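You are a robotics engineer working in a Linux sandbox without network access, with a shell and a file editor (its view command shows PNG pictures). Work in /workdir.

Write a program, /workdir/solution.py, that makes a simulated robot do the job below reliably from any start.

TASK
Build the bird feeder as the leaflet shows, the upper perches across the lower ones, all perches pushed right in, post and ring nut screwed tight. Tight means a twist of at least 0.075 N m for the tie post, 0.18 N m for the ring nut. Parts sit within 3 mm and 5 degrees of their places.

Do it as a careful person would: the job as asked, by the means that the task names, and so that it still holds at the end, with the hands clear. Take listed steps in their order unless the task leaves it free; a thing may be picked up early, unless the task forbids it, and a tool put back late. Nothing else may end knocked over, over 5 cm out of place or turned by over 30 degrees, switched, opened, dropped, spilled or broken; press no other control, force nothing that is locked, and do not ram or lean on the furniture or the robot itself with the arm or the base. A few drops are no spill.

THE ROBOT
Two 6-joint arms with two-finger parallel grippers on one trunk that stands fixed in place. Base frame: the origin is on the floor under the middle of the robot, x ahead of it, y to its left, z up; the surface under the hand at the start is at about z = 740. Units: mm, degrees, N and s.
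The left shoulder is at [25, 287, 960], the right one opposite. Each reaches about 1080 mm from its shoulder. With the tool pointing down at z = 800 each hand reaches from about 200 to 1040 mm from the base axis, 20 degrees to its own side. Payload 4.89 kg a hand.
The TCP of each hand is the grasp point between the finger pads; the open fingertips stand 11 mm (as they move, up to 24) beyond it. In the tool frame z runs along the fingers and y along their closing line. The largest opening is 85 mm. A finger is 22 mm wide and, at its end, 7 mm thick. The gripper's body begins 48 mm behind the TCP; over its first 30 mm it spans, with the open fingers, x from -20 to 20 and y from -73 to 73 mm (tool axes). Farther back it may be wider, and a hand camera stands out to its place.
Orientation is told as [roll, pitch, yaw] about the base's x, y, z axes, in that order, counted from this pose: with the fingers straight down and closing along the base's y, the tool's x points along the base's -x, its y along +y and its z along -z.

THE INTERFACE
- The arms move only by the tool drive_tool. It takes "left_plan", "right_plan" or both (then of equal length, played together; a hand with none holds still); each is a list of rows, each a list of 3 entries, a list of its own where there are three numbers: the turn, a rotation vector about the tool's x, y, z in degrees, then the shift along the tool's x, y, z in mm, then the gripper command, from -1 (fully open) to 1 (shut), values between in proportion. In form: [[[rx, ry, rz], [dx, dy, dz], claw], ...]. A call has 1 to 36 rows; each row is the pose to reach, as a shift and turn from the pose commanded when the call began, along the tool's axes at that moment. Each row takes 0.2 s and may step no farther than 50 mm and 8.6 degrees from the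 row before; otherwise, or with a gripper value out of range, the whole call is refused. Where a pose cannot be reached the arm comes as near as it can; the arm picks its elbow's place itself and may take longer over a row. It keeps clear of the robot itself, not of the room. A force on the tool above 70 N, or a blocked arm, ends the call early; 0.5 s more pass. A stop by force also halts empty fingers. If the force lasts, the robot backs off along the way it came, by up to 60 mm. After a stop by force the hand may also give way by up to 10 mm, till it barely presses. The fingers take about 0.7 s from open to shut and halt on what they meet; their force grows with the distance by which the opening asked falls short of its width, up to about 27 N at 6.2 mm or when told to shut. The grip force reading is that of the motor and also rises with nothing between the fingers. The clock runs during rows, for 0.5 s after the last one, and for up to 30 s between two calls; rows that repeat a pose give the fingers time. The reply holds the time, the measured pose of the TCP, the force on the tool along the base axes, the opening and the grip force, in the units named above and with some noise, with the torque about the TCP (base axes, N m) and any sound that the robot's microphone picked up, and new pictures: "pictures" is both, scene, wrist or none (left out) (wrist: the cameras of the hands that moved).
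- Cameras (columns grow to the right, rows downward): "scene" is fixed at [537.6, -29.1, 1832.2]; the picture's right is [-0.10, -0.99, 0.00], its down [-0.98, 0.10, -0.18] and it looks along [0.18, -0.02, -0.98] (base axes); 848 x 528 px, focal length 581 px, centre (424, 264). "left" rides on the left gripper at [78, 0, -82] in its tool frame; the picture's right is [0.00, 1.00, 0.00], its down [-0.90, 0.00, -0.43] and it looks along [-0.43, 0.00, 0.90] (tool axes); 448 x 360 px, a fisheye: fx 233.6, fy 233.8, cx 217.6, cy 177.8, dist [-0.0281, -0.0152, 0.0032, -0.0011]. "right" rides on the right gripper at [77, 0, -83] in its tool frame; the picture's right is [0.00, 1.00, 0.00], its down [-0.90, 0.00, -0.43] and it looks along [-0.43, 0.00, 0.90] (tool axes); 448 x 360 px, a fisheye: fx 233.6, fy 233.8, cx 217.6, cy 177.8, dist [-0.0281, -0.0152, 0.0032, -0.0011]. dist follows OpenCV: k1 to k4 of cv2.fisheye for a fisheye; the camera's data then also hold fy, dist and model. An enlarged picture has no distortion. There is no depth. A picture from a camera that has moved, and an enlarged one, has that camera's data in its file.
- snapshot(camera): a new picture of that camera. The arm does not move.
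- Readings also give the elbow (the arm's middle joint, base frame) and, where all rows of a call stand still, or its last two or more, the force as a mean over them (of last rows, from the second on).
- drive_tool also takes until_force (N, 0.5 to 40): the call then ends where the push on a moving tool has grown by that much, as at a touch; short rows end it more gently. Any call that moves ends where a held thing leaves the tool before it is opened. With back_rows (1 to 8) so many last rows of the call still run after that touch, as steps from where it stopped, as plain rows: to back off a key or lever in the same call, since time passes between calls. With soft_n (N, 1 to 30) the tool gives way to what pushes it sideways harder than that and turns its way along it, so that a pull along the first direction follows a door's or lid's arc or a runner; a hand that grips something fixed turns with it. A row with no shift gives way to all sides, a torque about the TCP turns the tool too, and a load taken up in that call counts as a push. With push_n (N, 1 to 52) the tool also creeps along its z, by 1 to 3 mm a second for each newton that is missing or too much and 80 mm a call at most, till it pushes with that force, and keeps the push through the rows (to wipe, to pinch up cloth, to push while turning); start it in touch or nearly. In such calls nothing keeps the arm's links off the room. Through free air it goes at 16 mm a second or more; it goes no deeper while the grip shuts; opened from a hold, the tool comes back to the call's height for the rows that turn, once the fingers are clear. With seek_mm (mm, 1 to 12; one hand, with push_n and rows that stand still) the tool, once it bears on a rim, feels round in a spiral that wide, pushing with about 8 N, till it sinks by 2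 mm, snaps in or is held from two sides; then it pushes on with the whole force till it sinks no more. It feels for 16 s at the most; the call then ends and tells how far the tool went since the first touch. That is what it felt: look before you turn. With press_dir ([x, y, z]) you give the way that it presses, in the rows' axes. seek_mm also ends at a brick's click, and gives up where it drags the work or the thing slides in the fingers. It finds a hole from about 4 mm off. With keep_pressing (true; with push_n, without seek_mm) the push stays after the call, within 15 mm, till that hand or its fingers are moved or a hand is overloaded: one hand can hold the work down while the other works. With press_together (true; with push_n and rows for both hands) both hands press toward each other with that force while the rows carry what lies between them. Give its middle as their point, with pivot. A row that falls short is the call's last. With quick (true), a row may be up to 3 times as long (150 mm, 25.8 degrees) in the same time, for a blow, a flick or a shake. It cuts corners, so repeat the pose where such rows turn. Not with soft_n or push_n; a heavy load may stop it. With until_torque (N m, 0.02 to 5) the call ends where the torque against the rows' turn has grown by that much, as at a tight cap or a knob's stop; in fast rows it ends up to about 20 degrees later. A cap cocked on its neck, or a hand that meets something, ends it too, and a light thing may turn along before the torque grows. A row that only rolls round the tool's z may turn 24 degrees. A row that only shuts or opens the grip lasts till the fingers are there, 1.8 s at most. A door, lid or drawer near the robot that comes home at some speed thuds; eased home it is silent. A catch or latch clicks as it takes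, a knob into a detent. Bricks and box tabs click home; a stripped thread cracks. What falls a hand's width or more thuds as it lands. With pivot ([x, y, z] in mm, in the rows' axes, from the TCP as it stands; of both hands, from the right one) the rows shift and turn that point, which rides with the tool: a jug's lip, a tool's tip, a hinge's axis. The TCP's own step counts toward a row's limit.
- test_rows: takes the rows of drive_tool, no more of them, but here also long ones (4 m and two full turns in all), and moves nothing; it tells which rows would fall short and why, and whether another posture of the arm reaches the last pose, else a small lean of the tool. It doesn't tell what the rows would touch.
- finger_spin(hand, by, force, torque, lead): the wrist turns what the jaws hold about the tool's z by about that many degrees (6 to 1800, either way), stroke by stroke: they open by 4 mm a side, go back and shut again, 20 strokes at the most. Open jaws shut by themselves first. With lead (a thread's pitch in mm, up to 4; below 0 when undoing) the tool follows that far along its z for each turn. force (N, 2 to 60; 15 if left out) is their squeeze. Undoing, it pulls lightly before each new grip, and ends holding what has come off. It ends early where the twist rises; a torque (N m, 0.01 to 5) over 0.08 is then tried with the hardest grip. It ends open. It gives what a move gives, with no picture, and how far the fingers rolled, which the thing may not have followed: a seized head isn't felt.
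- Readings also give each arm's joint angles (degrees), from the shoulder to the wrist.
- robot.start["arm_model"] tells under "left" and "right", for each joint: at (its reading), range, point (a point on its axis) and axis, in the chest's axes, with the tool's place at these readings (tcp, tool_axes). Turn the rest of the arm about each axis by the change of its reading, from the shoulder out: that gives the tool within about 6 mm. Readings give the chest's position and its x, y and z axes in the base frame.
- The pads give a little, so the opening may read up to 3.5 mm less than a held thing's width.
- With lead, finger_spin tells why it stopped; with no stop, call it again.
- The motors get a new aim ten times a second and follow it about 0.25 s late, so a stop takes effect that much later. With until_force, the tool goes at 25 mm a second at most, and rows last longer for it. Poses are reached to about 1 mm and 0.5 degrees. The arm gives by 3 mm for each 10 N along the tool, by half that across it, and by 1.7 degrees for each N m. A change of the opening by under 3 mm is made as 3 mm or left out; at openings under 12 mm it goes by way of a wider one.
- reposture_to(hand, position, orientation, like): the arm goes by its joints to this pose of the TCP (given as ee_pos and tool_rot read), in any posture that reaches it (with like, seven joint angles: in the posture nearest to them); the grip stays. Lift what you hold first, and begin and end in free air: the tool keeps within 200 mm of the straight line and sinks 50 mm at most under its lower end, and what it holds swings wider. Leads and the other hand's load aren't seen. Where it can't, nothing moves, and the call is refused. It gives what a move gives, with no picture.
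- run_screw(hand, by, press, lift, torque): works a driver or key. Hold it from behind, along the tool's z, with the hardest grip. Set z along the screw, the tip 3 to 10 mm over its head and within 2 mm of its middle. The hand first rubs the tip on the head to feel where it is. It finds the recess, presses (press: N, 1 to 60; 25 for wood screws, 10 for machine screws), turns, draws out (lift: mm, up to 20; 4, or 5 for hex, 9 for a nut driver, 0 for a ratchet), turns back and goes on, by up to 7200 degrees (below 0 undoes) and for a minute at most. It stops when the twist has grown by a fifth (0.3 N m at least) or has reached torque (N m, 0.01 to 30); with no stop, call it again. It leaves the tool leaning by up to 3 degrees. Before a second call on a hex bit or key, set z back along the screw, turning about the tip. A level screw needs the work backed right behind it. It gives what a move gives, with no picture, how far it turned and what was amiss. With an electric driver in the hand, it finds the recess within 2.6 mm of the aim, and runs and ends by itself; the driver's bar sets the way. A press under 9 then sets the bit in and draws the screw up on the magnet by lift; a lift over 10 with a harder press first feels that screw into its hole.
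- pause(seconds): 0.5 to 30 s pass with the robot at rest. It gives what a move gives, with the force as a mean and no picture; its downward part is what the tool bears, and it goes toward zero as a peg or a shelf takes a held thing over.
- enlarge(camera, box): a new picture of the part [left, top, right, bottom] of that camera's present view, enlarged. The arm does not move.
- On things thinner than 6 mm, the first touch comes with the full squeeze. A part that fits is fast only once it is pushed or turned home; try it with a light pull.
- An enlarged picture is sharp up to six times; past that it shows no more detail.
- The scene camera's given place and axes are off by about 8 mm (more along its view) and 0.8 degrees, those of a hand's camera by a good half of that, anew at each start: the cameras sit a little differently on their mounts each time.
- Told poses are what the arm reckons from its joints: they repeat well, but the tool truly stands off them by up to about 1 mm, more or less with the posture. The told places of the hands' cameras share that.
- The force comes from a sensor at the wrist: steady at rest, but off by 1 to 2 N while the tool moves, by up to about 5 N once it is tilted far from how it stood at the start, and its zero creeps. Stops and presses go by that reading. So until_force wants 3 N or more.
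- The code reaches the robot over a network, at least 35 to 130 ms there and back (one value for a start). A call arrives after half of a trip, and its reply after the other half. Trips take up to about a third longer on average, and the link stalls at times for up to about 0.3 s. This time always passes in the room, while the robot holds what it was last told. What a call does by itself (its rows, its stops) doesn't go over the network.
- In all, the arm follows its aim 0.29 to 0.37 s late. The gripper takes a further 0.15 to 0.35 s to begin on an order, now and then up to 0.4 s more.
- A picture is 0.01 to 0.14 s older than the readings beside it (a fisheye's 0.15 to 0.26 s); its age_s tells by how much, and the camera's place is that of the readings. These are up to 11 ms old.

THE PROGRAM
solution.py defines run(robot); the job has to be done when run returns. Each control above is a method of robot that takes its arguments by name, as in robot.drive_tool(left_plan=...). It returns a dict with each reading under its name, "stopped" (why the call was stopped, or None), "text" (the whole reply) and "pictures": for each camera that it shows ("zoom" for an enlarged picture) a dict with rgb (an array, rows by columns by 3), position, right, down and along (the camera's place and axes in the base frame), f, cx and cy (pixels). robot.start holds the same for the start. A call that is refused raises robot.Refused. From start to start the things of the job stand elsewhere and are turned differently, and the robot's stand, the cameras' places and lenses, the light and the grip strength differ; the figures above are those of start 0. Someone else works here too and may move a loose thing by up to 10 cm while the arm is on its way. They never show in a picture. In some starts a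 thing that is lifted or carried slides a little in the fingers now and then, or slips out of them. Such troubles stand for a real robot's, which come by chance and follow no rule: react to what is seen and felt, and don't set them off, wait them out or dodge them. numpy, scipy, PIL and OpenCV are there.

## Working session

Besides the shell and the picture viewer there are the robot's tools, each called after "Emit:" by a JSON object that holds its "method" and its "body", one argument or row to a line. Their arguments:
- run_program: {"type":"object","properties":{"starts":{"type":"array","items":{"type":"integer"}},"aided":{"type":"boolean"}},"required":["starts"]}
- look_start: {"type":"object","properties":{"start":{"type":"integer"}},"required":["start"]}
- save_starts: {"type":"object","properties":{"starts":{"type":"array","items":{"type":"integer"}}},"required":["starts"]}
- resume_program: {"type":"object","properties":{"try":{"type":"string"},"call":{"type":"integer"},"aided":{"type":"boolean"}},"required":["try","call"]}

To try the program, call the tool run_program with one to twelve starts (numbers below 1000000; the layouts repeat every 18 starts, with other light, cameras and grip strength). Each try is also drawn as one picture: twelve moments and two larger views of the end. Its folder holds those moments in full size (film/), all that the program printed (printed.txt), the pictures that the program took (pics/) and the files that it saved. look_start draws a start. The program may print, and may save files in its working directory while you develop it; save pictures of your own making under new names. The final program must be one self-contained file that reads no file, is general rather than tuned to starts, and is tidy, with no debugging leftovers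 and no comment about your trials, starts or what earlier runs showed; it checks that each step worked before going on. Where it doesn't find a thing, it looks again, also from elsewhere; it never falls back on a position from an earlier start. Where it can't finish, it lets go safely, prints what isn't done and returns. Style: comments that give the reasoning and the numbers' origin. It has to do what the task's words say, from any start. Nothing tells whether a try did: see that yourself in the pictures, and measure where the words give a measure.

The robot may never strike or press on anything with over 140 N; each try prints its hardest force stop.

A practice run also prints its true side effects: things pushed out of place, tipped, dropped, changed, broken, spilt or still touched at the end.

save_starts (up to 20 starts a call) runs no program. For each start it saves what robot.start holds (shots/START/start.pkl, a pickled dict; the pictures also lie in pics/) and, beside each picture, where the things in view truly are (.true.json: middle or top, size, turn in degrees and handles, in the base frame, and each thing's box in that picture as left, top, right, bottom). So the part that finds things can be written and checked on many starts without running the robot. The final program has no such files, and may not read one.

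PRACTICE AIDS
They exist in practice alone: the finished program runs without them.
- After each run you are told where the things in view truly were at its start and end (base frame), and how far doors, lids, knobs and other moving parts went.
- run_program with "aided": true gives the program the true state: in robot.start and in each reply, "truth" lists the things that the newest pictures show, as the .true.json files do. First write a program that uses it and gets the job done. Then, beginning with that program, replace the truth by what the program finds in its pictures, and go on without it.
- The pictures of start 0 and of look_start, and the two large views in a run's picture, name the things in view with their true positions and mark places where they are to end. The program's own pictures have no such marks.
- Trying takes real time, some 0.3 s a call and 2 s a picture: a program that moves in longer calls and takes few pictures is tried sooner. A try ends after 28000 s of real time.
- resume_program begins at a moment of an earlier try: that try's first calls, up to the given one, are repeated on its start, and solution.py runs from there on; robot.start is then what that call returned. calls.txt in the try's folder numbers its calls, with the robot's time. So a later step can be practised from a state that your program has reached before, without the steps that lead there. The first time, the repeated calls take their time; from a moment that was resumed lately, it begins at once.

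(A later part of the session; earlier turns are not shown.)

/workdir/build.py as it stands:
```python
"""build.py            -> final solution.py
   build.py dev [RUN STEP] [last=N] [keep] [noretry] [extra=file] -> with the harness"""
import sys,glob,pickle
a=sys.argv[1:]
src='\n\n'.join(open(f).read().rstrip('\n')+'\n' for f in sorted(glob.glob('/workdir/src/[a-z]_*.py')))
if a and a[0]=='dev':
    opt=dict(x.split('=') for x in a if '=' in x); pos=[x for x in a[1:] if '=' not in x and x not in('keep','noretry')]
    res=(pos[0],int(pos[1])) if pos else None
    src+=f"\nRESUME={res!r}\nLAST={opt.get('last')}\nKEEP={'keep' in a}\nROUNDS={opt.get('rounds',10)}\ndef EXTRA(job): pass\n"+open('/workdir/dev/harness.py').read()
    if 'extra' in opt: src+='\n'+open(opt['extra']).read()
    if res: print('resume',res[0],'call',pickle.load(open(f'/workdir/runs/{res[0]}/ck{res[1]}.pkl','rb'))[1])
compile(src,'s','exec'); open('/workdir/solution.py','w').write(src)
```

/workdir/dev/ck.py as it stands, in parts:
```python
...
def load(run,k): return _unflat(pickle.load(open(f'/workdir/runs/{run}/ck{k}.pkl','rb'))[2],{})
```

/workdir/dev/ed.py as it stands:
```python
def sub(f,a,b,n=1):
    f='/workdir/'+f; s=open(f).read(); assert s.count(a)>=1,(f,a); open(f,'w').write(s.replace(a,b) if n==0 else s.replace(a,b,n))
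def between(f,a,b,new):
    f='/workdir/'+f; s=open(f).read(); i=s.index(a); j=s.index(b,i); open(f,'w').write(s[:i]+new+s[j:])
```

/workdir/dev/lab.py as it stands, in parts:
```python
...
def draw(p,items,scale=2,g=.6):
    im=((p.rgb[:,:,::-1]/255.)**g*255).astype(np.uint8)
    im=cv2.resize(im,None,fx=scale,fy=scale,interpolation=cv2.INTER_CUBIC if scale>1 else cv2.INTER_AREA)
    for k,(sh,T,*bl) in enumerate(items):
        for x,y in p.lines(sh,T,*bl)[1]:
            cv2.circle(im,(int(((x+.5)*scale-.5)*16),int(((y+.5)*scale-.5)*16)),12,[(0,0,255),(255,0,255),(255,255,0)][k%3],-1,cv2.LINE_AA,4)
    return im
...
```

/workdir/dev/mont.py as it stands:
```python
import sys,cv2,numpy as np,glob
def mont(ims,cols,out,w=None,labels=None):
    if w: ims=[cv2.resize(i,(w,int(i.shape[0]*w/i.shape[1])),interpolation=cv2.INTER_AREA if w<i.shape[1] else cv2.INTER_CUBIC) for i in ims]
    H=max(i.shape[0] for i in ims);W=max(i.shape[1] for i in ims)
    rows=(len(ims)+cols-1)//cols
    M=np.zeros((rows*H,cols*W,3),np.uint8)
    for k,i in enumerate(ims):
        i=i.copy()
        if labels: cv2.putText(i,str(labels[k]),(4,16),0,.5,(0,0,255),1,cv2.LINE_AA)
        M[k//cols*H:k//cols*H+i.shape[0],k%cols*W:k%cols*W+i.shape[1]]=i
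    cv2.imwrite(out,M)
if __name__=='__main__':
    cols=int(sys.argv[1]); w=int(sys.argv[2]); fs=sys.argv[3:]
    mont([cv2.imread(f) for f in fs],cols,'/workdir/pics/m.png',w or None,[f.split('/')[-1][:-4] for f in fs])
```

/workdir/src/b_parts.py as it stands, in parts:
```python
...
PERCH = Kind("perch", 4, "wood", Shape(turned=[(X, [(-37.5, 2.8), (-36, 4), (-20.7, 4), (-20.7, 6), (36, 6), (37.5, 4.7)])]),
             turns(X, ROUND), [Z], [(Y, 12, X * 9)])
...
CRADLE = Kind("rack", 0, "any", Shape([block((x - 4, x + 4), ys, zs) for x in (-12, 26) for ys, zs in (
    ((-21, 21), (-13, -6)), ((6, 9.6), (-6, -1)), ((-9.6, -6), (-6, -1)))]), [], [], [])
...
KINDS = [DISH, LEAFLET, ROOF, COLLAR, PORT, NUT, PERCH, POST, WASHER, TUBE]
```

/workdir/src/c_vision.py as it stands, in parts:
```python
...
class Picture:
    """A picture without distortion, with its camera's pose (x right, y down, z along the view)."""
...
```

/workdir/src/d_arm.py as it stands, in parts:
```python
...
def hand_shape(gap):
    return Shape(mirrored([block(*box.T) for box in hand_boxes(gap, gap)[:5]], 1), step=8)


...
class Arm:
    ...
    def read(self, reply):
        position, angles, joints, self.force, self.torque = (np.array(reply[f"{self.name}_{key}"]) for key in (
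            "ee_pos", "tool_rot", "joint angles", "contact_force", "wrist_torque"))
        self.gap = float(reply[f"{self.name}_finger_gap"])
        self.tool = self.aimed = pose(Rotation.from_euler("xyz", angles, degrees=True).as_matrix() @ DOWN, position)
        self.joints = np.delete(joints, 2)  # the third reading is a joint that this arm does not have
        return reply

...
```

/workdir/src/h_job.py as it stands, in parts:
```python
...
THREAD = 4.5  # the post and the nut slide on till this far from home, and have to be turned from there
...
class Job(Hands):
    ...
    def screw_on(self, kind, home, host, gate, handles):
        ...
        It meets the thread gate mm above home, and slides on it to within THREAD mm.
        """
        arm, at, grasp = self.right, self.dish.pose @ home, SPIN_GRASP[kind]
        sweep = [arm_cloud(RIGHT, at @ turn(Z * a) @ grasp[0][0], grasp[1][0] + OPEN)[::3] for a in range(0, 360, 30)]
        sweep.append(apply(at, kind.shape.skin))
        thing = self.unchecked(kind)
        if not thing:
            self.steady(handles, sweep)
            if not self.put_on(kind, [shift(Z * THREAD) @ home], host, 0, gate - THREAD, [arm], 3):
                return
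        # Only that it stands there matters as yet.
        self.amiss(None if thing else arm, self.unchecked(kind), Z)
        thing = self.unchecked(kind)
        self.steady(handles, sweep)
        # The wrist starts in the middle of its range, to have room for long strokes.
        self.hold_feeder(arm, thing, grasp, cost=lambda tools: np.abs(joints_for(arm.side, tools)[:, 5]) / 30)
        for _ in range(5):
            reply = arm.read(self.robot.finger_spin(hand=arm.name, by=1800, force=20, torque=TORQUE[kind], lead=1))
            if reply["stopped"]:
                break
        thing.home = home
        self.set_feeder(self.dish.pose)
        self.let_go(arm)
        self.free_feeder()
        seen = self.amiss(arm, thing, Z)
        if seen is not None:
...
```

View /workdir/runs/020_start37/film.png

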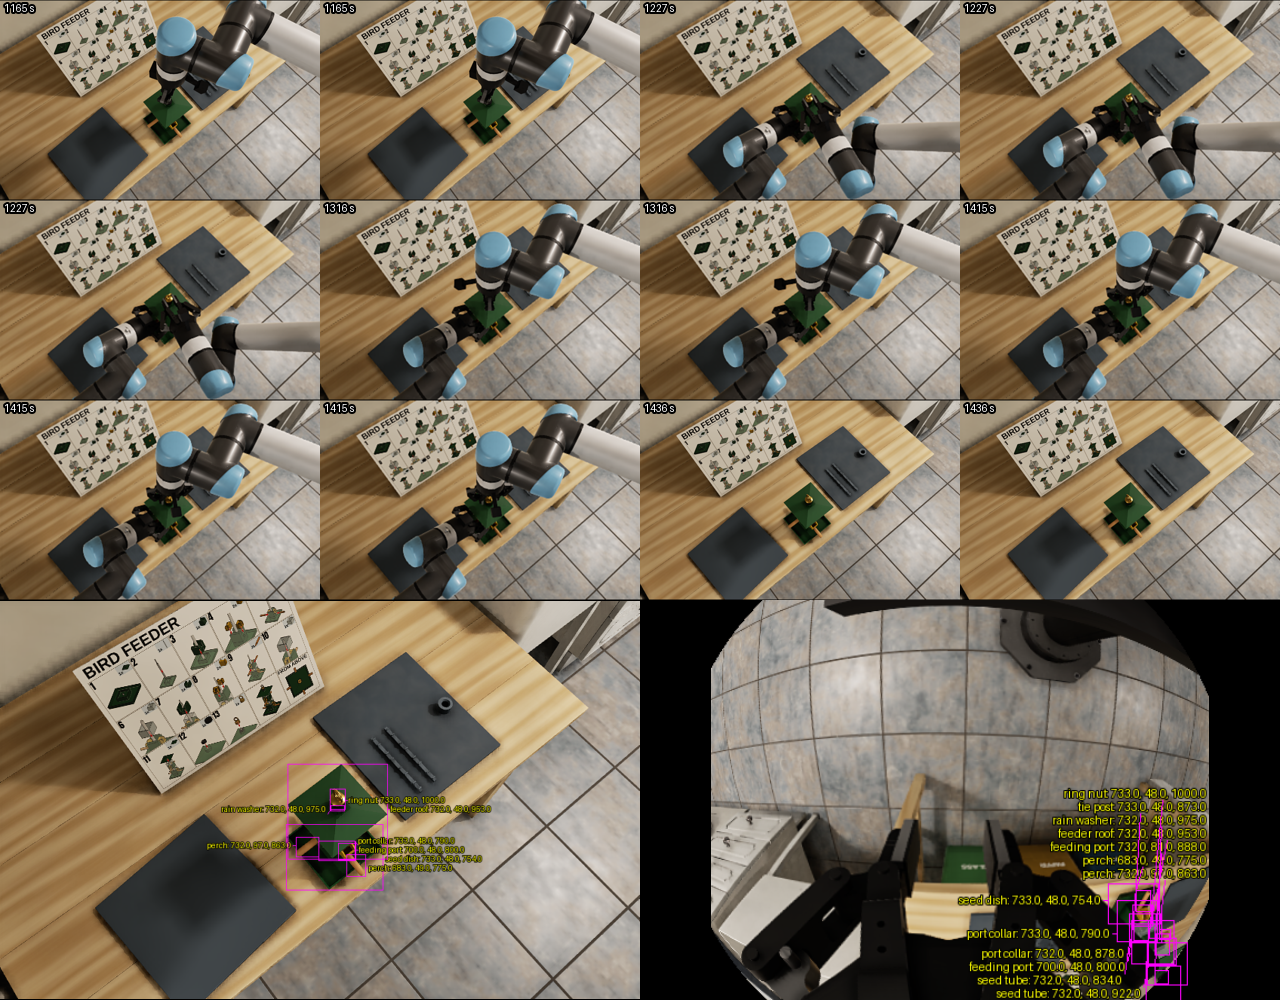

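```bash
cd /workdir; grep "^===" runs/018_start37/log.txt | awk '{print $2,$3,$(NF-4),$(NF-2),$NF}' | tr '\n' ';'; python3 - <<'E'
exec(open('dev/ed.py').read())
sub('src/h_job.py','''host, 0, gate - THREAD, [arm], 3):''','''host, 0, gate - THREAD, [arm], 3.7):''')
sub('src/h_job.py','''        for _ in range(5):
            reply = arm.read(self.robot.finger_spin''','''        for _ in range(6):
            reply = arm.read(self.robot.finger_spin''')
E
python3 build.py dev keep; du -sh runs; df -h /workdir | tail -1
```

```text
0 first 0 0s 0s;1 dish 41 59s 108s;2 post 54 113s 176s;3 collar 87 287s 550s;4 port 110 339s 626s;5 port 139 405s 724s;6 perch 169 474s 806s;7 perch 193 524s 894s;8 tube 230 614s 1023s;9 collar 252 663s 1074s;10 port 273 704s 1125s;11 port 303 769s 1209s;12 perch 346 878s 1344s;13 perch 370 926s 1471s;14 tube 413 1023s 1690s;15 roof 435 1067s 1743s;16 washer 459 1129s 1878s;17 ring 477 1165s 1921s;1.1G	runs
/dev/vda        252G  2.9G   79G   4% /
```

Emit:
{"method": "run_program", "body": {
  "starts": [54,56,63,57,64,70],
  "aided": true
}}

```text
start 54: the program ran to its end; ended at 873 s after 363 calls; force stops 0; side effects: none; picture: runs/021_start54/film.png
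truly, at the start (base frame, mm): seed dish middle [792.0, 3.0, 754.0], turned -99.0 degrees; port collar middle [874.0, 362.0, 781.0], turned 66.0 degrees; feeding port middle [783.0, 351.0, 763.0], turned 136.0 degrees; perch middle [661.0, -253.0, 762.0], turned -85.0 degrees; feeding port middle [680.0, 87.0, 754.0], turned 24.0 degrees; perch middle [703.0, -249.0, 762.0], turned -85.0 degrees; seed tube middle [772.0, 281.0, 769.0], turned 72.0 degrees; port collar middle [881.0, 211.0, 781.0], turned -30.0 degrees; feeding port middle [700.0, 375.0, 763.0], turned 79.0 degrees; perch middle [745.0, -245.0, 762.0], turned -85.0 degrees; feeding port middle [715.0, 118.0, 752.0], turned 38.0 degrees; perch middle [787.0, -241.0, 762.0], turned -85.0 degrees; seed tube middle [754.0, 194.0, 769.0], turned -92.0 degrees; feeder roof middle [940.0, -343.0, 765.0], turned 176.0 degrees; rain washer middle [766.0, -360.0, 753.0], turned -103.0 degrees; tie post middle [776.0, -402.0, 866.0], turned -85.0 degrees
truly, at the end (base frame, mm): seed dish middle [681.0, -55.0, 754.0], turned -179.0 degrees; port collar middle [681.0, -56.0, 790.0], turned -89.0 degrees; feeding port middle [681.0, -89.0, 800.0], turned -89.0 degrees; perch middle [682.0, -105.0, 775.0], turned -88.0 degrees; feeding port middle [680.0, 87.0, 754.0], turned 24.0 degrees; perch middle [703.0, -249.0, 762.0], turned -85.0 degrees; seed tube middle [772.0, 281.0, 769.0], turned 72.0 degrees; port collar middle [881.0, 211.0, 781.0], turned -30.0 degrees; feeding port middle [681.0, -23.0, 800.0], turned 91.0 degrees; perch middle [745.0, -245.0, 762.0], turned -85.0 degrees; feeding port middle [715.0, 118.0, 752.0], turned 38.0 degrees; perch middle [787.0, -241.0, 762.0], turned -85.0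 degrees; seed tube middle [754.0, 194.0, 769.0], turned -92.0 degrees; feeder roof middle [940.0, -343.0, 765.0], turned 176.0 degrees; rain washer middle [766.0, -360.0, 753.0], turned -103.0 degrees; tie post middle [681.0, -55.0, 873.0], turned -67.0 degrees
GAVE UP 6 perch 1

start 56: the program ran to its end; ended at 1368 s after 509 calls; force stops 0; side effects: none; picture: runs/021_start56/film.png
truly, at the start (base frame, mm): seed dish middle [777.0, -8.0, 754.0], turned -57.0 degrees; port collar middle [889.0, 382.0, 781.0], turned 89.0 degrees; feeding port middle [826.0, 309.0, 763.0], turned 51.0 degrees; perch middle [670.0, -218.0, 762.0], turned -90.0 degrees; feeding port middle [666.0, 387.0, 763.0], turned -159.0 degrees; perch middle [712.0, -218.0, 762.0], turned -90.0 degrees; seed tube middle [764.0, 288.0, 769.0], turned 102.0 degrees; port collar middle [900.0, 287.0, 781.0], turned 37.0 degrees; feeding port middle [671.0, 232.0, 763.0], turned 92.0 degrees; perch middle [754.0, -218.0, 762.0], turned -90.0 degrees; feeding port middle [711.0, 173.0, 763.0], turned -174.0 degrees; perch middle [796.0, -218.0, 762.0], turned -90.0 degrees; seed tube middle [818.0, 184.0, 769.0], turned -64.0 degrees; feeder roof middle [884.0, -348.0, 767.0], turned -104.0 degrees; rain washer middle [636.0, -322.0, 753.0], turned -115.0 degrees; tie post middle [770.0, -378.0, 866.0], turned -90.0 degrees
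truly, at the end (base frame, mm): seed dish middle [703.0, 16.0, 754.0], turned 0.0 degrees; port collar middle [703.0, 16.0, 790.0], turned -180.0 degrees; feeding port middle [704.0, 50.0, 888.0], turned 90.0 degrees; perch middle [653.0, 15.0, 775.0], turned -178.0 degrees; feeding port middle [737.0, 16.0, 800.0], turned 0.0 degrees; perch middle [754.0, 17.0, 774.0], turned 2.0 degrees; seed tube middle [704.0, 17.0, 922.0], turned -179.0 degrees; port collar middle [704.0, 17.0, 878.0], turned 90.0 degrees; feeding port middle [670.0, 16.0, 800.0], turned -180.0 degrees; perch middle [703.0, 66.0, 863.0], turned 91.0 degrees; feeding port middle [705.0, -16.0, 888.0], turned -90.0 degrees; perch middle [705.0, -32.0, 863.0], turned -89.0 degrees; seed tube middle [704.0, 16.0, 834.0], turned 0.0 degrees; feeder roof middle [704.0, 16.0, 953.0], turned -90.0 degrees; rain washer middle [703.0, 16.0, 975.0], turned -84.0 degrees; tie post middle [703.0, 16.0, 873.0], turned 90.0 degrees

start 63: the program ran to its end; ended at 1911 s after 891 calls; force stops 0; side effects: bf collar1 is still touched; picture: runs/021_start63/film.png
truly, at the start (base frame, mm): seed dish middle [854.0, 10.0, 754.0], turned -118.0 degrees; port collar middle [962.0, 358.0, 781.0], turned -90.0 degrees; feeding port middle [757.0, 395.0, 763.0], turned 144.0 degrees; perch middle [779.0, -212.0, 762.0], turned -92.0 degrees; feeding port middle [759.0, 194.0, 763.0], turned -17.0 degrees; perch middle [821.0, -214.0, 762.0], turned -92.0 degrees; seed tube middle [745.0, 318.0, 769.0], turned -99.0 degrees; port collar middle [1011.0, 142.0, 776.0], turned 51.0 degrees; feeding port middle [919.0, 274.0, 763.0], turned 47.0 degrees; perch middle [863.0, -215.0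, 762.0], turned -92.0 degrees; feeding port middle [798.0, 110.0, 755.0], turned 14.0 degrees; perch middle [905.0, -216.0, 762.0], turned -92.0 degrees; seed tube middle [866.0, 348.0, 769.0], turned -110.0 degrees; feeder roof middle [1006.0, -330.0, 767.0], turned 81.0 degrees; rain washer middle [765.0, -296.0, 753.0], turned -154.0 degrees; tie post middle [875.0, -375.0, 866.0], turned -92.0 degrees
truly, at the end (base frame, mm): seed dish middle [788.0, 0.0, 754.0], turned 0.0 degrees; port collar middle [788.0, 1.0, 790.0], turned 0.0 degrees; feeding port middle [755.0, 1.0, 800.0], turned 180.0 degrees; perch middle [738.0, 1.0, 775.0], turned 179.0 degrees; feeding port middle [788.0, 33.0, 888.0], turned 90.0 degrees; perch middle [787.0, -49.0, 863.0], turned -91.0 degrees; seed tube middle [788.0, 0.0, 922.0], turned -90.0 degrees; port collar middle [788.0, 0.0, 878.0], turned 90.0 degrees; feeding port middle [821.0, 1.0, 800.0], turned 0.0 degrees; perch middle [787.0, 49.0, 863.0], turned 91.0 degrees; feeding port middle [788.0, -33.0, 888.0], turned -90.0 degrees; perch middle [837.0, 1.0, 775.0], turned 1.0 degrees; seed tube middle [788.0, 0.0, 834.0], turned 0.0 degrees; feeder roof middle [788.0, -1.0, 953.0], turned 90.0 degrees; rain washer middle [788.0, 0.0, 975.0], turned 11.0 degrees; tie post middle [788.0, 0.0, 873.0], turned 67.0 degrees
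dish: the left arm was stopped on its way (stopped in row 31 (left hand): the held thing left the tool; the commanded pose is now the measured one)
port 4: the port slipped out of the left hand
ring nut: there is no safe way to take hold of the ring nut
ring nut: there is no safe way to take hold of the ring nut
ring nut: there is no safe way to take hold of the ring nut
ring nut: there is no safe way to take hold of the ring nut
ring nut: there is no safe way to take hold of the ring nut
ring nut: there is no safe way to take hold of the ring nut
ring nut: there is no safe way to take hold of the ring nut
ring nut: there is no safe way to take hold of the ring nut
ring nut: there is no safe way to take hold of the ring nut
ring nut: there is no safe way to take hold of the ring nut
GAVE UP 17 ring nut

start 57: the program ran to its end; ended at 3031 s after 1278 calls; force stops 0; side effects: bf collar1 is still touched; picture: runs/021_start57/film.png
truly, at the start (base frame, mm): seed dish middle [805.0, 1.0, 754.0], turned -91.0 degrees; port collar middle [926.0, 395.0, 776.0], turned 50.0 degrees; feeding port middle [686.0, 369.0, 763.0], turned -108.0 degrees; perch middle [667.0, -194.0, 762.0], turned -84.0 degrees; feeding port middle [755.0, 207.0, 763.0], turned -26.0 degrees; perch middle [709.0, -190.0, 762.0], turned -84.0 degrees; seed tube middle [744.0, 306.0, 769.0], turned -94.0 degrees; port collar middle [932.0, 210.0, 777.0], turned -13.0 degrees; feeding port middle [642.0, 290.0, 763.0], turned 81.0 degrees; perch middle [751.0, -185.0, 762.0], turned -84.0 degrees; feeding port middle [671.0, 410.0, 763.0], turned 92.0 degrees; perch middle [793.0, -181.0, 762.0], turned -84.0 degrees; seed tube middle [662.0, 127.0, 760.0],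 turned -171.0 degrees; feeder roof middle [911.0, -270.0, 767.0], turned -160.0 degrees; rain washer middle [717.0, -332.0, 753.0], turned 76.0 degrees; tie post middle [784.0, -342.0, 866.0], turned -84.0 degrees
truly, at the end (base frame, mm): seed dish middle [661.0, 8.0, 754.0], turned 91.0 degrees; port collar middle [662.0, 9.0, 790.0], turned -179.0 degrees; feeding port middle [628.0, 7.0, 800.0], turned -179.0 degrees; perch middle [711.0, 10.0, 775.0], turned 2.0 degrees; feeding port middle [662.0, 41.0, 888.0], turned 91.0 degrees; perch middle [663.0, -41.0, 863.0], turned -89.0 degrees; seed tube middle [662.0, 8.0, 834.0], turned -179.0 degrees; port collar middle [662.0, 8.0, 878.0], turned -89.0 degrees; feeding port middle [695.0, 9.0, 800.0], turned 1.0 degrees; perch middle [612.0, 7.0, 775.0], turned -178.0 degrees; feeding port middle [663.0, -25.0, 888.0], turned -89.0 degrees; perch middle [661.0, 57.0, 863.0], turned 92.0 degrees; seed tube middle [662.0, 8.0, 922.0], turned -89.0 degrees; feeder roof middle [662.0, 8.0, 953.0], turned -179.0 degrees; rain washer middle [661.0, 8.0, 976.0], turned 107.0 degrees; tie post middle [661.0, 8.0, 873.0], turned -96.0 degrees
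port 1: the jaws shut to 0 mm on a part of 26 mm
perch 2: no perch can be taken
perch 2: a perch is not where it was
perch 2: no perch can be taken
perch 2: a perch is not where it was
perch 2: a perch is not where it was
port 4: a port is not where it was
perch 3: a perch is not where it was
perch 3: the right arm was stopped on its way (fell short)
perch 3: a perch is not where it was
perch 3: a perch is not where it was
perch 3: a perch is not where it was
perch 3: a perch is not where it was
perch 3: no perch can be taken
ring nut: the ring nut slipped out of the right hand
ring nut: a ring nut is not where it was
ring nut: a ring nut is not where it was
ring nut: a ring nut is not where it was
ring nut: a ring nut is not where it was
ring nut: a ring nut is not where it was
ring nut: the left arm was stopped on its way (fell short)
ring nut: the left arm was stopped on its way (fell short)
ring nut: a ring nut is not where it was
ring nut: there is no free way for the right arm
GAVE UP 17 ring nut

start 64: the program ran to its end; ended at 1104 s after 421 calls; force stops 0; side effects: none; picture: runs/021_start64/film.png
truly, at the start (base frame, mm): seed dish middle [818.0, -130.0, 754.0], turned -53.0 degrees; port collar middle [895.0, 174.0, 781.0], turned 74.0 degrees; feeding port middle [694.0, 82.0, 763.0], turned -6.0 degrees; perch middle [726.0, -340.0, 762.0], turned -87.0 degrees; feeding port middle [736.0, 154.0, 763.0], turned 146.0 degrees; perch middle [768.0, -338.0, 762.0], turned -87.0 degrees; seed tube middle [808.0, 295.0, 769.0], turned 32.0 degrees; port collar middle [958.0, 21.0, 776.0], turned 177.0 degrees; feeding port middle [796.0, 186.0, 763.0], turned 46.0 degrees; perch middle [810.0, -336.0, 762.0], turned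 -87.0 degrees; feeding port middle [720.0, 7.0, 752.0], turned 74.0 degrees; perch middle [852.0, -334.0, 762.0], turned -87.0 degrees; seed tube middle [805.0, 32.0, 768.0], turned -46.0 degrees; feeder roof middle [929.0, -452.0, 767.0], turned -87.0 degrees; rain washer middle [759.0, -430.0, 753.0], turned -140.0 degrees; tie post middle [833.0, -495.0, 866.0], turned -87.0 degrees
truly, at the end (base frame, mm): seed dish middle [730.0, -130.0, 754.0], turned -180.0 degrees; port collar middle [730.0, -131.0, 878.0], turned -90.0 degrees; feeding port middle [730.0, -164.0, 888.0], turned -90.0 degrees; perch middle [681.0, -131.0, 775.0], turned -179.0 degrees; feeding port middle [762.0, -131.0, 800.0], turned 0.0 degrees; perch middle [768.0, -338.0, 762.0], turned -87.0 degrees; seed tube middle [730.0, -131.0, 834.0], turned -90.0 degrees; port collar middle [729.0, -131.0, 790.0], turned 0.0 degrees; feeding port middle [696.0, -131.0, 800.0], turned -180.0 degrees; perch middle [810.0, -336.0, 762.0], turned -87.0 degrees; feeding port middle [744.0, 224.0, 761.0], turned -114.0 degrees; perch middle [778.0, -130.0, 775.0], turned 1.0 degrees; seed tube middle [805.0, 32.0, 768.0], turned -46.0 degrees; feeder roof middle [929.0, -452.0, 767.0], turned -87.0 degrees; rain washer middle [759.0, -430.0, 753.0], turned -140.0 degrees; tie post middle [730.0, -130.0, 873.0], turned -64.0 degrees
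port 1: a port is not where it was
GAVE UP 11 port 4

start 70: the program ran to its end; ended at 1523 s after 584 calls; force stops 0; side effects: none; picture: runs/021_start70/film.png
truly, at the start (base frame, mm): seed dish middle [821.0, 45.0, 754.0], turned -115.0 degrees; port collar middle [860.0, 407.0, 781.0], turned -90.0 degrees; feeding port middle [676.0, 342.0, 763.0], turned -67.0 degrees; perch middle [660.0, -177.0, 762.0], turned -89.0 degrees; feeding port middle [805.0, 177.0, 760.0], turned -134.0 degrees; perch middle [702.0, -176.0, 762.0], turned -89.0 degrees; seed tube middle [765.0, 408.0, 769.0], turned 89.0 degrees; port collar middle [875.0, 332.0, 781.0], turned 101.0 degrees; feeding port middle [669.0, 432.0, 763.0], turned 127.0 degrees; perch middle [744.0, -176.0, 762.0], turned -89.0 degrees; feeding port middle [696.0, 188.0, 763.0], turned -112.0 degrees; perch middle [786.0, -175.0, 762.0], turned -89.0 degrees; seed tube middle [690.0, 248.0, 769.0], turned -91.0 degrees; feeder roof middle [860.0, -295.0, 767.0], turned -89.0 degrees; rain washer middle [768.0, -277.0, 753.0], turned 94.0 degrees; tie post middle [763.0, -335.0, 866.0], turned -89.0 degrees
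truly, at the end (base frame, mm): seed dish middle [710.0, 23.0, 754.0], turned 89.0 degrees; port collar middle [711.0, 24.0, 878.0], turned 90.0 degrees; feeding port middle [677.0, 24.0, 800.0], turned 179.0 degrees; perch middle [661.0, 24.0, 775.0], turned 178.0 degrees; feeding port middle [711.0, 57.0, 888.0], turned 90.0 degrees; perch middle [711.0, -25.0, 863.0], turned -89.0 degrees; seed tube middle [711.0, 24.0, 834.0], turned -1.0 degrees; port collar middle [711.0, 23.0, 790.0], turned 179.0 degrees; feeding port middle [744.0, 23.0, 800.0], turned -1.0 degrees; perch middle [710.0, 73.0, 863.0], turned 91.0 degrees; feeding port middle [711.0, -10.0, 888.0], turned -90.0 degrees; perch middle [760.0, 22.0, 775.0], turned -2.0 degrees; seed tube middle [711.0, 23.0, 922.0], turned -90.0 degrees; feeder roof middle [711.0, 24.0, 953.0], turned -90.0 degrees; rain washer middle [711.0, 23.0, 975.0], turned -175.0 degrees; tie post middle [710.0, 23.0, 873.0], turned -174.0 degrees
port 4: the port does not go home
```

```bash
cd /workdir; for s in 54 56 63 57 64 70; do echo "$s: $(grep '^===' runs/021_start$s/log.txt | tail -1)"; done; W=210 ./lg 021_start54 6 | head -70
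```

```text
54: === 6 perch 1 call 171 sim 484s real 715s
56: === 18 end call 507 sim 1355s real 3249s
63: === 17 ring nut call 601 sim 1501s real 2330s
57: === 17 ring nut call 913 sim 1952s real 3280s
64: === 11 port 4 call 320 sim 795s real 1245s
70: === 18 end call 581 sim 1510s real 3587s
=== 6 perch 1 call 171 sim 484s real
 plan L 3.9 z[-0. -0.5 -0.9] x[0. 0.9 -0.5]
 plan L 3.9 z[-0. -0.5 -0.9] x[0. 0.9 -0.5]
 #172 487s l 6 p[685.9 -17.9 854.7] r[-0. -30. -90.] F[0.7 1.5 -0.7] g36.8
 #173 488s l 1 p[685.9 -17.9 854.7] r[-0. -30. -90.] F[0.6 1.7 -0.5] g66.8
 #174 fit dish 0.43 n642 at [684.8 -67.5 754.2] moved [0.1 -0.2 -0.4 -0.1 0.1 -0.2] vs truth [-1.2 0.5 0.2]
 plan L 3.9 z[-0. -0.5 -0.9] x[0. 0.9 -0.5]
 #175 490s l 2 p[685.4 -18.4 854.7] r[-0. -31. -90.] F[0.5 1.4 -0.3] g66.8
 #176 494s l 15 {'until_force': 5} p[684.7 -50.3 798.3] r[-1. -30. -90.] F[0.3 1.3 -1.1] g66.8
 #177 496s l 1 p[684.9 -50.2 798.6] r[-1. -30. -90.] F[0.6 1.3 -1.1] g56.0
 plan R 6.9 z[-0. 0.3 -1. ] x[0.1 -0.9 -0.3] z[-0. 0.3 -1. ] x[-0. -1. -0.3]
 plan R None
 plan R None
 plan R None
 plan R 6.9 z[-0. 0.3 -1. ] x[0.1 -0.9 -0.3] z[-0. 0.3 -1. ] x[-0. -1. -0.3]
 #178 506s r 18 p[665.1 -288. 842.6] r[0. -18. 96.] F[0.8 0.8 -0.1] g23.6
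 #179 fit perch 0.62 n158 at [661.8 -255.8 764.9] moved [0.1 -1.7 0.5 -4.1 -0.4 -0.5] vs truth [0.8 -2.8 2.9]
 #179 fit perch 0.46 n158 at [661.4 -253.4 761.9] moved [-0.1 -0.4 0.1 0.1 0. 0. ] vs truth [0.4 -0.4 -0.1]
 #180 fit ring nut 0.27 n166 at [676.3 -336.6 754.9] moved [-0.7 -0.7 4.5 1.7 -0.6 -4.9]
 #180 fit ring nut 0.26 n166 at [676.1 -336.6 754.6] moved [-4.2 -2.1 -1.3 0.1 -0.5 1.5]
 plan R 6.7 z[-0. 0.2 -1. ] x[0.1 -1. -0.2] z[-0. 0.3 -1. ] x[-0. -1. -0.3]
 #181 509s r 2 p[664.7 -284.4 846.1] r[-0. -14. 96.] F[0.7 0.6 -0.4] g23.6
 #182 513s r 16 {'until_force': 5} p[662.8 -269.5 782.7] r[-0. -14. 96.] F[0.4 0.9 0.2] g23.6
 #183 514s r 1 p[662.8 -269.4 782.7] r[0. -14. 96.] F[0.5 0.7 0.3] g11.6
 #184 517s r 9 p[662.7 -269.7 827.2] r[0. -14. 96.] F[0.7 0.7 -0.4] g11.6
 plan R 1.1 z[-0. 0.2 -1. ] x[-0. -1. -0.2]
 #185 519s r 9 p[684.4 -159.8 794.7] r[0. -14. 89.] F[0.6 0.3 -0.1] g11.6
 #186 fit perch 0.34 n134 at [684.8 -146. 776.8] moved [0.1 0. 0.2 -0. 0.4 -0. ] vs truth [-0.2 -4. 2.8]
 #186 fit perch 0.38 n134 at [684.9 -144.6 775.6] moved [-0.8 -0.1 1.8 -0. -0.4 -0.2] vs truth [-0.1 -2.6 1.6]
 #187 fit dish 0.46 n191 at [684.6 -68.5 754.2] moved [-0.2 -1. -0. 0.1 -0. 0.2] vs truth [-0.4 -0.5 0.2]
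 #188 521s r 2 p[683.9 -152.7 795.4] r[0. -14. 90.] F[0.5 0.5 -0.1] g11.6
 #189 523s r 19 {'until_force': 6} p[684. -146.6 795.4] r[1. -14. 90.] F[0.2 0.7 -0.1] g11.6 STOP: the force on the tool changed by as much as was asked
 left 14.2 6
 #190 525s r 5 {'until_force': 10} p[683.9 -154.5 795.3] r[1. -14. 89.] F[0.7 0.5 -0.2] g11.6
 #191 fit perch 0.38 n134 at [684.2 -139.4 776.3] moved [0. 0. -0.1 -0. -0.6 0. ] vs truth [0.2 -2.4 1.3]
 #191 fit perch 0.38 n134 at [684.2 -139.3 776.2] moved [-0. 0. 0. -0. -0.8 0. ] vs truth [0.2 -2.3 1.2]
 #192 fit dish 0.45 n222 at [684.6 -68.4 754.5] moved [-0. 0. 0.3 0.1 0. -0. ] vs truth [-0.4 -0.4 0.5]
 #193 526s r 2 p[684.6 -152.1 795.1] r[0. -14. 89.] F[0.6 0.3 -0.1] g11.6
 #194 531s r 19 {'until_force': 6} p[684.1 -131.7 796. ] r[0. -13. 90.] F[0.5 -0.4 -0.2] g11.6 STOP: the force on the tool changed by as much as was asked
 left -0.4 6
 #195 534s r 19 {'until_force': 18} p[684.2 -126. 795.8] r[0. -13. 89.] F[1.5 -0.2 -0.5] g11.6 STOP: the force on the tool changed by as much as was asked
 #196 535s r 1 p[684.2 -126.1 795.8] r[0. -13. 90.] F[0.6 0.3 0.1] g22.4
 #197 537s r 9 p[683.9 -141.1 858. ] r[0. -13. 90.] F[0.9 0.8 -0.3] g22.4
 #198 539s l 1 p[685.9 -43.4 799.3] r[-0. -30. -91.] F[0.2 1.1 -0.6] g67.2
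 #199 541s l 9 p[686.1 -11.1 855.9] r[-0. -30. -91.] F[0.6 0.7 -0.8] g67.2
 #200 fit dish 0.60 n460 at [685.1 -61.3 754.8] moved [0.5 7.1 0.4 0.3 -0. -0.1] vs truth [-0.9 -1.3 0.8]
 #201 fit perch 0.44 n103 at [684.6 -110.3 776.6] moved [-0.3 0.1 0.2 -0. 0. -0.2] vs truth [-0.4 -0.3 1.6]
 #201 fit perch 0.45 n105 at [684.6 -111.7 776.5] moved [-0.3 -1.3 0.1 -0. 0. -0.2] vs truth [-0.4 -1.7 1.5]
 #201 fit perch 0.56 n103 at [684.5 -112.3 779.2] moved [-0.4 -1.9 2.8 3.7 0. -0. ] vs truth [-0.5 -2.3 4.2]
 check perch [(0.44, array([-0.3, 0.1, 0.2, -0. , 0. , -0.2])), (0.45, array([-0.3, -1.3, 0.1, -0. , 0. , -0.2])), (0.56, array([-0.4, -1.9, 2.8, 3.7, 0. , -0. ]))]
 plan L 3.9 z[-0. -0.5 -0.9] x[0. 0.9 -0.5]
 plan L 3.9 z[-0. -0.5 -0.9] x[0. 0.9 -0.5]
 #202 547s r 18 p[350.1 -399.4 981.2] r[0. 0. 0.] F[0.1 0.5 -0.1] g22.4
 #203 fit dish 0.43 n664 at [684.6 -60.1 754.3] moved [-0.5 1.2 -0.5 -0.2 -0. -0.2] vs truth [-1.4 -0.1 0.3]
 plan L 3.9 z[-0. -0.5 -0.9] x[0. 0.9 -0.5]
 #204 548s l 2 p[686.3 -11.1 854.7] r[-0. -30. -90.] F[0.3 1. -1.3] g67.2
 #205 552s l 15 {'until_force': 5} p[684.8 -43.8 798.7] r[-0. -30. -90.] F[0.3 1.2 -0.8] g67.2
 #206 554s l 1 p[685. -43.6 798.9] r[-0. -30. -90.] F[0.8 1.3 -0.5] g56.0
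 plan R 2.2 z[0. 0.5 -0.9] x[-0. -0.9 -0.5]
 #207 558s r 17 p[684. -161.6 846.6] r[0. -30. 89.] F[1.2 0.3 0.2] g22.4
 #208 fit dish 0.49 n584 at [685. -61.3 754.9] moved [0.3 -1.2 0.6 0.2 -0. 0.2] vs truth [-0. -0.3 0.9]
 plan R 2.2 z[0. 0.5 -0.9] x[-0. -0.9 -0.5]
 #209 560s r 2 p[684.8 -162.2 847.9] r[0. -30. 89.] F[1.5 0.6 0.3] g22.4
 #210 564s r 16 {'until_force': 5} p[684.5 -130.6 791. ] r[-0. -30. 90.] F[1.4 0.5 0.7] g22.4
 #211 565s r 1 p[684.5 -130.7 791.1] r[-0. -30. 90.] F[1.2 0.8 0.3] g11.6
 #212 569s r 19 {'until_force': 35} p[686.4 -115.6 791.1] r[0. -29. 90.] F[0.5 -26.4 0. ] g11.6
 #213 570s r 2 p[686.3 -119.7 791.6] r[0. -28. 89.] F[-1.2 -10.8 0.3] g11.6
 #214 572s r 1 p[687.2 -117.4 791.3] r[0. -29. 90.] F[2.2 -6.4 -1.2] g22.4
 #215 574s r 9 p[688.2 -145.3 846.9] r[0. -30. 89.] F[1.3 1. -0.4] g22.4
 #216 575s l 1 p[684.5 -43.9 798.4] r[-0. -30. -91.] F[0.6 1.4 -0.5] g67.2
```

```bash
cd /workdir; W=230 ./lg 021_start54 6 | grep "check\|until_force': 35" | head -20; d=runs/021_start54/fits; ls $d | grep perch | head -20; python3 dev/mont.py 4 400 $d/0179_perch.jpg $d/0186_perch.jpg $d/0201_perch.jpg $(ls $d/*perch.jpg | sed -n 5p)
```

```text
 check perch [(0.44, array([-0.3, 0.1, 0.2, -0. , 0. , -0.2])), (0.45, array([-0.3, -1.3, 0.1, -0. , 0. , -0.2])), (0.56, array([-0.4, -1.9, 2.8, 3.7, 0. , -0. ]))]
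 #212 569s r 19 {'until_force': 35} p[686.4 -115.6 791.1] r[0. -29. 90.] F[0.5 -26.4 0. ] g11.6
 check perch [(0.37, array([0.2, 0. , 0.1, -0. , -0. , 0.5])), (0.48, array([0.2, -3.2, 0.1, -0. , 0. , 0.6])), (0.62, array([0.1, -3.7, 2.3, 3. , -0. , 0.9]))]
 #230 606s r 19 {'until_force': 35} p[685.4 -112.2 791.9] r[0. -29. 90.] F[0.8 -26.8 1.1] g11.6
 check perch [(0.39, array([-0.3, -0. , 0.2, -0. , 0. , -0.2])), (0.49, array([-0.3, -2.9, 0.1, -0. , 0. , -0.2])), (0.61, array([-0.4, -3.4, 2.4, 2.9, -0. , -0.1]))]
 #248 643s r 19 {'until_force': 35} p[685.9 -113.9 791.2] r[0. -28. 90.] F[0.6 -26.4 0.3] g11.6
 check perch [(0.37, array([0.2, 0. , 0.2, -0.1, -0. , 0.5])), (0.48, array([0.2, -2.9, 0.1, -0. , -0. , 0.5])), (0.62, array([0.1, -3.5, 2.3, 2.6, -0.1, 0.9]))]
 #266 680s r 19 {'until_force': 35} p[685.7 -113.1 791.9] r[0. -29. 90.] F[1.1 -26.3 0. ] g11.6
 check perch [(0.38, array([-0. , 0. , 0.2, -0.1, 0. , 0.5])), (0.47, array([0. , -2.7, 0.1, -0. , 0. , 0.5])), (0.62, array([-0.2, -3.3, 2.3, 2.9, 0. , 0.9]))]
 #284 717s r 19 {'until_force': 35} p[685.3 -112.5 791.7] r[1. -29. 90.] F[0.8 -26.6 0.9] g11.6
 check perch [(0.38, array([-0.5, -0. , 0.2, -0. , 0. , -0.2])), (0.48, array([-0.5, -2.6, 0.1, -0. , 0. , -0.2])), (0.61, array([-0.6, -3.4, 2.5, 2.6, 0. , -0. ]))]
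 #302 753s r 19 {'until_force': 35} p[685.7 -112.6 791. ] r[-0. -29. 90.] F[0.5 -26.9 0.8] g11.6
 check perch [(0.38, array([-0.2, 0. , 0.2, -0.1, 0. , 0. ])), (0.47, array([-0.2, -2.4, 0.1, -0. , 0. , 0. ])), (0.62, array([-0.3, -3.2, 2.5, 2.6, 0. , 0.2]))]
 #320 790s r 19 {'until_force': 35} p[685. -111.9 791.2] r[0. -29. 90.] F[1.1 -26.4 1. ] g11.6
 check perch [(0.37, array([0. , 0. , 0.2, -0.1, 0. , 0.4])), (0.46, array([0. , -2.4, 0.1, -0. , 0. , 0.5])), (0.63, array([-0.1, -3.3, 2.5, 2.6, -0. , 0.9]))]
 #338 828s r 19 {'until_force': 35} p[684.5 -111.9 790.7] r[0. -29. 90.] F[1.3 -26.3 0. ] g11.6
 check perch [(0.36, array([0.1, 0. , 0.1, -0. , 0. , 0.5])), (0.47, array([0.1, -2.4, 0.1, -0. , 0. , 0.5])), (0.62, array([-0.1, -3.1, 2.5, 2.9, 0. , 0.9]))]
 #356 864s r 19 {'until_force': 35} p[684. -110.8 791.1] r[0. -29. 91.] F[0.9 -26.1 0.8] g11.6
 check perch [(0.38, array([0.1, 0. , 0.2, -0.1, -0. , 0.5])), (0.48, array([0.1, -2.7, 0.1, -0. , 0. , 0.5])), (0.61, array([-0. , -3.3, 2.3, 2.6, 0. , 0.9]))]
0179_perch.jpg
0179_perch.pkl
0186_perch.jpg
0186_perch.pkl
0191_perch.jpg
0191_perch.pkl
0201_perch.jpg
0201_perch.pkl
0219_perch.jpg
0219_perch.pkl
0237_perch.jpg
0237_perch.pkl
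0255_perch.jpg
0255_perch.pkl
0273_perch.jpg
0273_perch.pkl
0291_perch.jpg
0291_perch.pkl
0309_perch.jpg
0309_perch.pkl
```

View /workdir/pics/m.png

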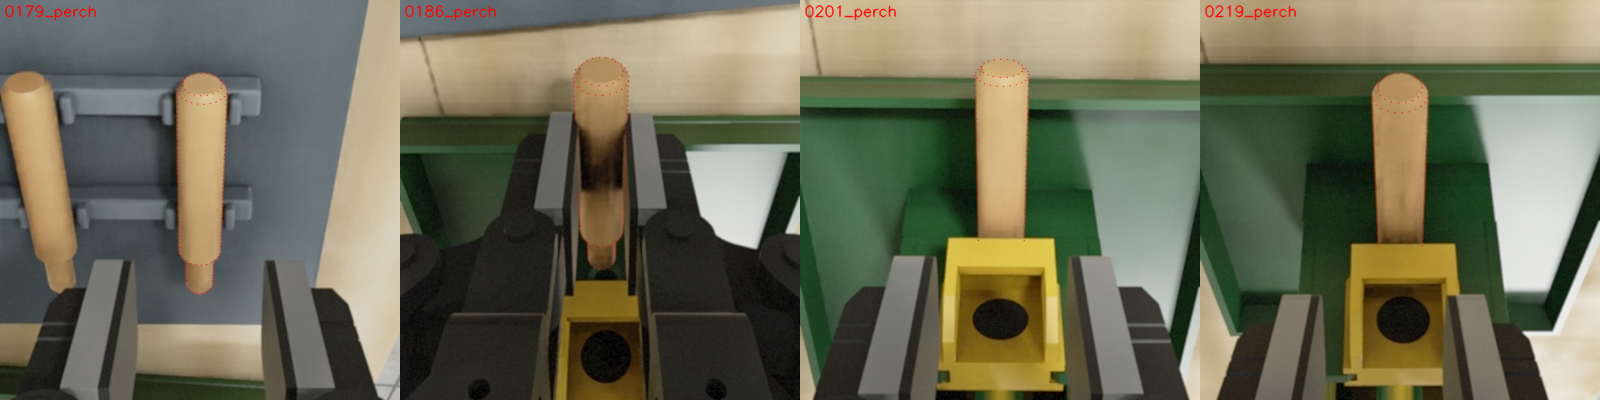

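```bash
cd /workdir; for s in 56 63 57 64 70; do echo $s; W=230 ./lg 021_start$s 0 | grep "check perch" | sed 's/array//g' | cut -c1-170; done; cd dev; cat >> lab.py <<'E'
KN={k.name:k for k in KINDS}
def loadfit(f):
    d=pickle.load(open(f,'rb')); d['p']=Picture(d['rgb'],d['camera'],d['f'],d['centre'])
    d['bl']=[(KN[s].shape if isinstance(s,str) else hand_shape(s) if s>7 else CRADLE.shape,T) for s,T in d['blockers']]
    return d
E
python3 - <<'E'
from lab import *
d=loadfit('/workdir/runs/021_start54/fits/0179_perch.pkl'); e=loadfit('/workdir/runs/021_start54/fits/0219_perch.pkl')
a=draw(d['p'],[(PERCH.shape,d['pose'],d['bl'])],4)[250:1400,720:1100]
b=draw(e['p'],[(PERCH.shape,e['expected'],e['bl'])],4)[250:1400,720:1100]
c=draw(e['p'],[(PERCH.shape,e['pose'],e['bl'])],4)[250:1400,720:1100]
cv2.imwrite('/workdir/pics/m.png',np.hstack([a,b,c]))
E
```

```text
56
 check perch [(0.53, ([-0.6, 0. , 0.1, 0. , 0. , 0.6])), (0.56, ([-0.6, 1.4, 0.1, 0. , 0. , 0.6])), (0.59, ([-0.5, 1.3, 1. , -1.8, -0. , 0.8]))]
 check perch [(0.5, ([0.7, 0. , 0.1, -0. , -0. , 0.6])), (0.55, ([0.8, -1.5, 0.1, -0. , -0. , 0.6])), (0.6, ([0.7, -1.1, 1.2, 4. , -0. , 0.9]))]
 check perch [(0.56, ([-0.2, 1.5, -0. , 0. , -0. , 0.8])), (0.57, ([-0.2, 1.5, -0.1, 0. , -0. , 0.8])), (0.58, ([-0.4, 1.5, -0.8, 0. , -0.8, 0.9]))]
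 check perch [(0.57, ([0.1, -0.9, -0. , -0. , 0. , 0.5])), (0.57, ([0.1, -0.9, -0.1, -0. , 0. , 0.5])), (0.58, ([0.2, -0.9, -0.7, -0. , 0.8, 0.6]))]
63
 check perch [(0.54, ([-0. , 0.1, 0.1, 0. , 0. , -0.2])), (0.56, ([1.2, 0.1, 0. , 0. , 0. , -0.2])), (0.56, ([0.9, 0.1, 0.5, 0. , 2. , -0.2]))]
 check perch [(0.52, ([-0. , -0.7, 0.1, -0. , 0. , 0.6])), (0.56, ([-1.2, -0.7, 0.1, -0. , 0. , 0.6])), (0.57, ([-1.1, -0.7, 0.7, -0. , -1.6, 0.8]))]
 check perch [(0.55, ([1.3, 0.2, -0. , -0. , -0. , 0.5])), (0.55, ([1.3, 0.2, -0.1, 0. , -0. , 0.5])), (0.55, ([1.3, 0.5, -0.9, -0.6, -0. , 0.6]))]
 check perch [(0.52, ([-0.1, -0.3, 0. , 0. , 0. , -0.6])), (0.53, ([-0.1, -0.4, -0.1, -0. , 0. , -0.6])), (0.55, ([-0.2, -0.6, -0.8, 0.5, 0. , -0.7]))]
57
 check perch [(0.48, ([-0. , -0.6, 0.2, -0. , 0. , 0.6])), (0.52, ([-1.4, -0.7, 0.1, -0. , 0. , 0.6])), (0.54, ([-1.5, -0.6, 0.9, -0. , -1.2, 0.8]))]
 check perch [(0.47, ([0. , 0.5, 0.2, 0. , -0. , 0.4])), (0.51, ([1.1, 0.5, 0.2, 0. , -0. , 0.4])), (0.53, ([1.3, 0.4, 1.1, 0. , 1.2, 0.5]))]
 check perch [(0.48, ([1.5, -0.1, -0. , -0. , -0. , 0.7])), (0.48, ([1.5, -0.1, 0. , -0. , -0. , 0.7])), (0.49, ([1.5, -0. , -0.3, -0.3, 0. , 0.8]))]
 check perch [(0.44, ([-0.4, -0.3, 0.2, 0.1, 0. , -0.7])), (0.44, ([-0.4, -0.5, 0. , -0. , 0. , -0.7])), (0.49, ([-0.5, -0.4, -0.3, 0.9, 0. , -1. ]))]
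64
 check perch [(0.52, ([-0.8, 0. , 0.1, 0. , 0. , 0.7])), (0.56, ([-0.9, 1.3, 0.1, 0. , 0. , 0.7])), (0.58, ([-0.8, 1.1, 0.5, -1.6, 0. , 1. ]))]
 check perch [(0.55, ([0.1, 0. , 0.1, -0. , -0. , -0.2])), (0.59, ([0.1, -1.1, 0.1, 0. , -0. , -0.2])), (0.59, ([0.1, -1.1, 0.9, 1.4, -0.1, -0.2]))]
70
 check perch [(0.52, ([0.3, -0. , 0.1, 0. , -0. , -0.9])), (0.56, ([0.3, 1.6, 0. , -0. , -0. , -0.8])), (0.6, ([0.3, 0.9, 0.6, -3.5, -0. , -1.1]))]
 check perch [(0.54, ([-0.4, 0.1, 0.1, -0. , 0. , -0.8])), (0.58, ([-0.4, -1.3, 0. , 0. , 0. , -0.8])), (0.6, ([-0.4, -0.9, 0.2, 1.5, -0. , -0.9]))]
 check perch [(0.55, ([0.1, -1.5, 0. , -0. , 0. , 0.7])), (0.55, ([0.2, -1.6, -0. , -0. , 0. , 0.7])), (0.57, ([0.7, -1.6, -0.5, -0. , -0.7, 0.9]))]
 check perch [(0.54, ([0. , 1.5, -0.1, 0. , -0. , 0.8])), (0.54, ([0. , 1.5, -0.1, 0. , -0. , 0.7])), (0.56, ([-0.5, 1.5, -0.6, 0. , 0.7, 0.9]))]
```

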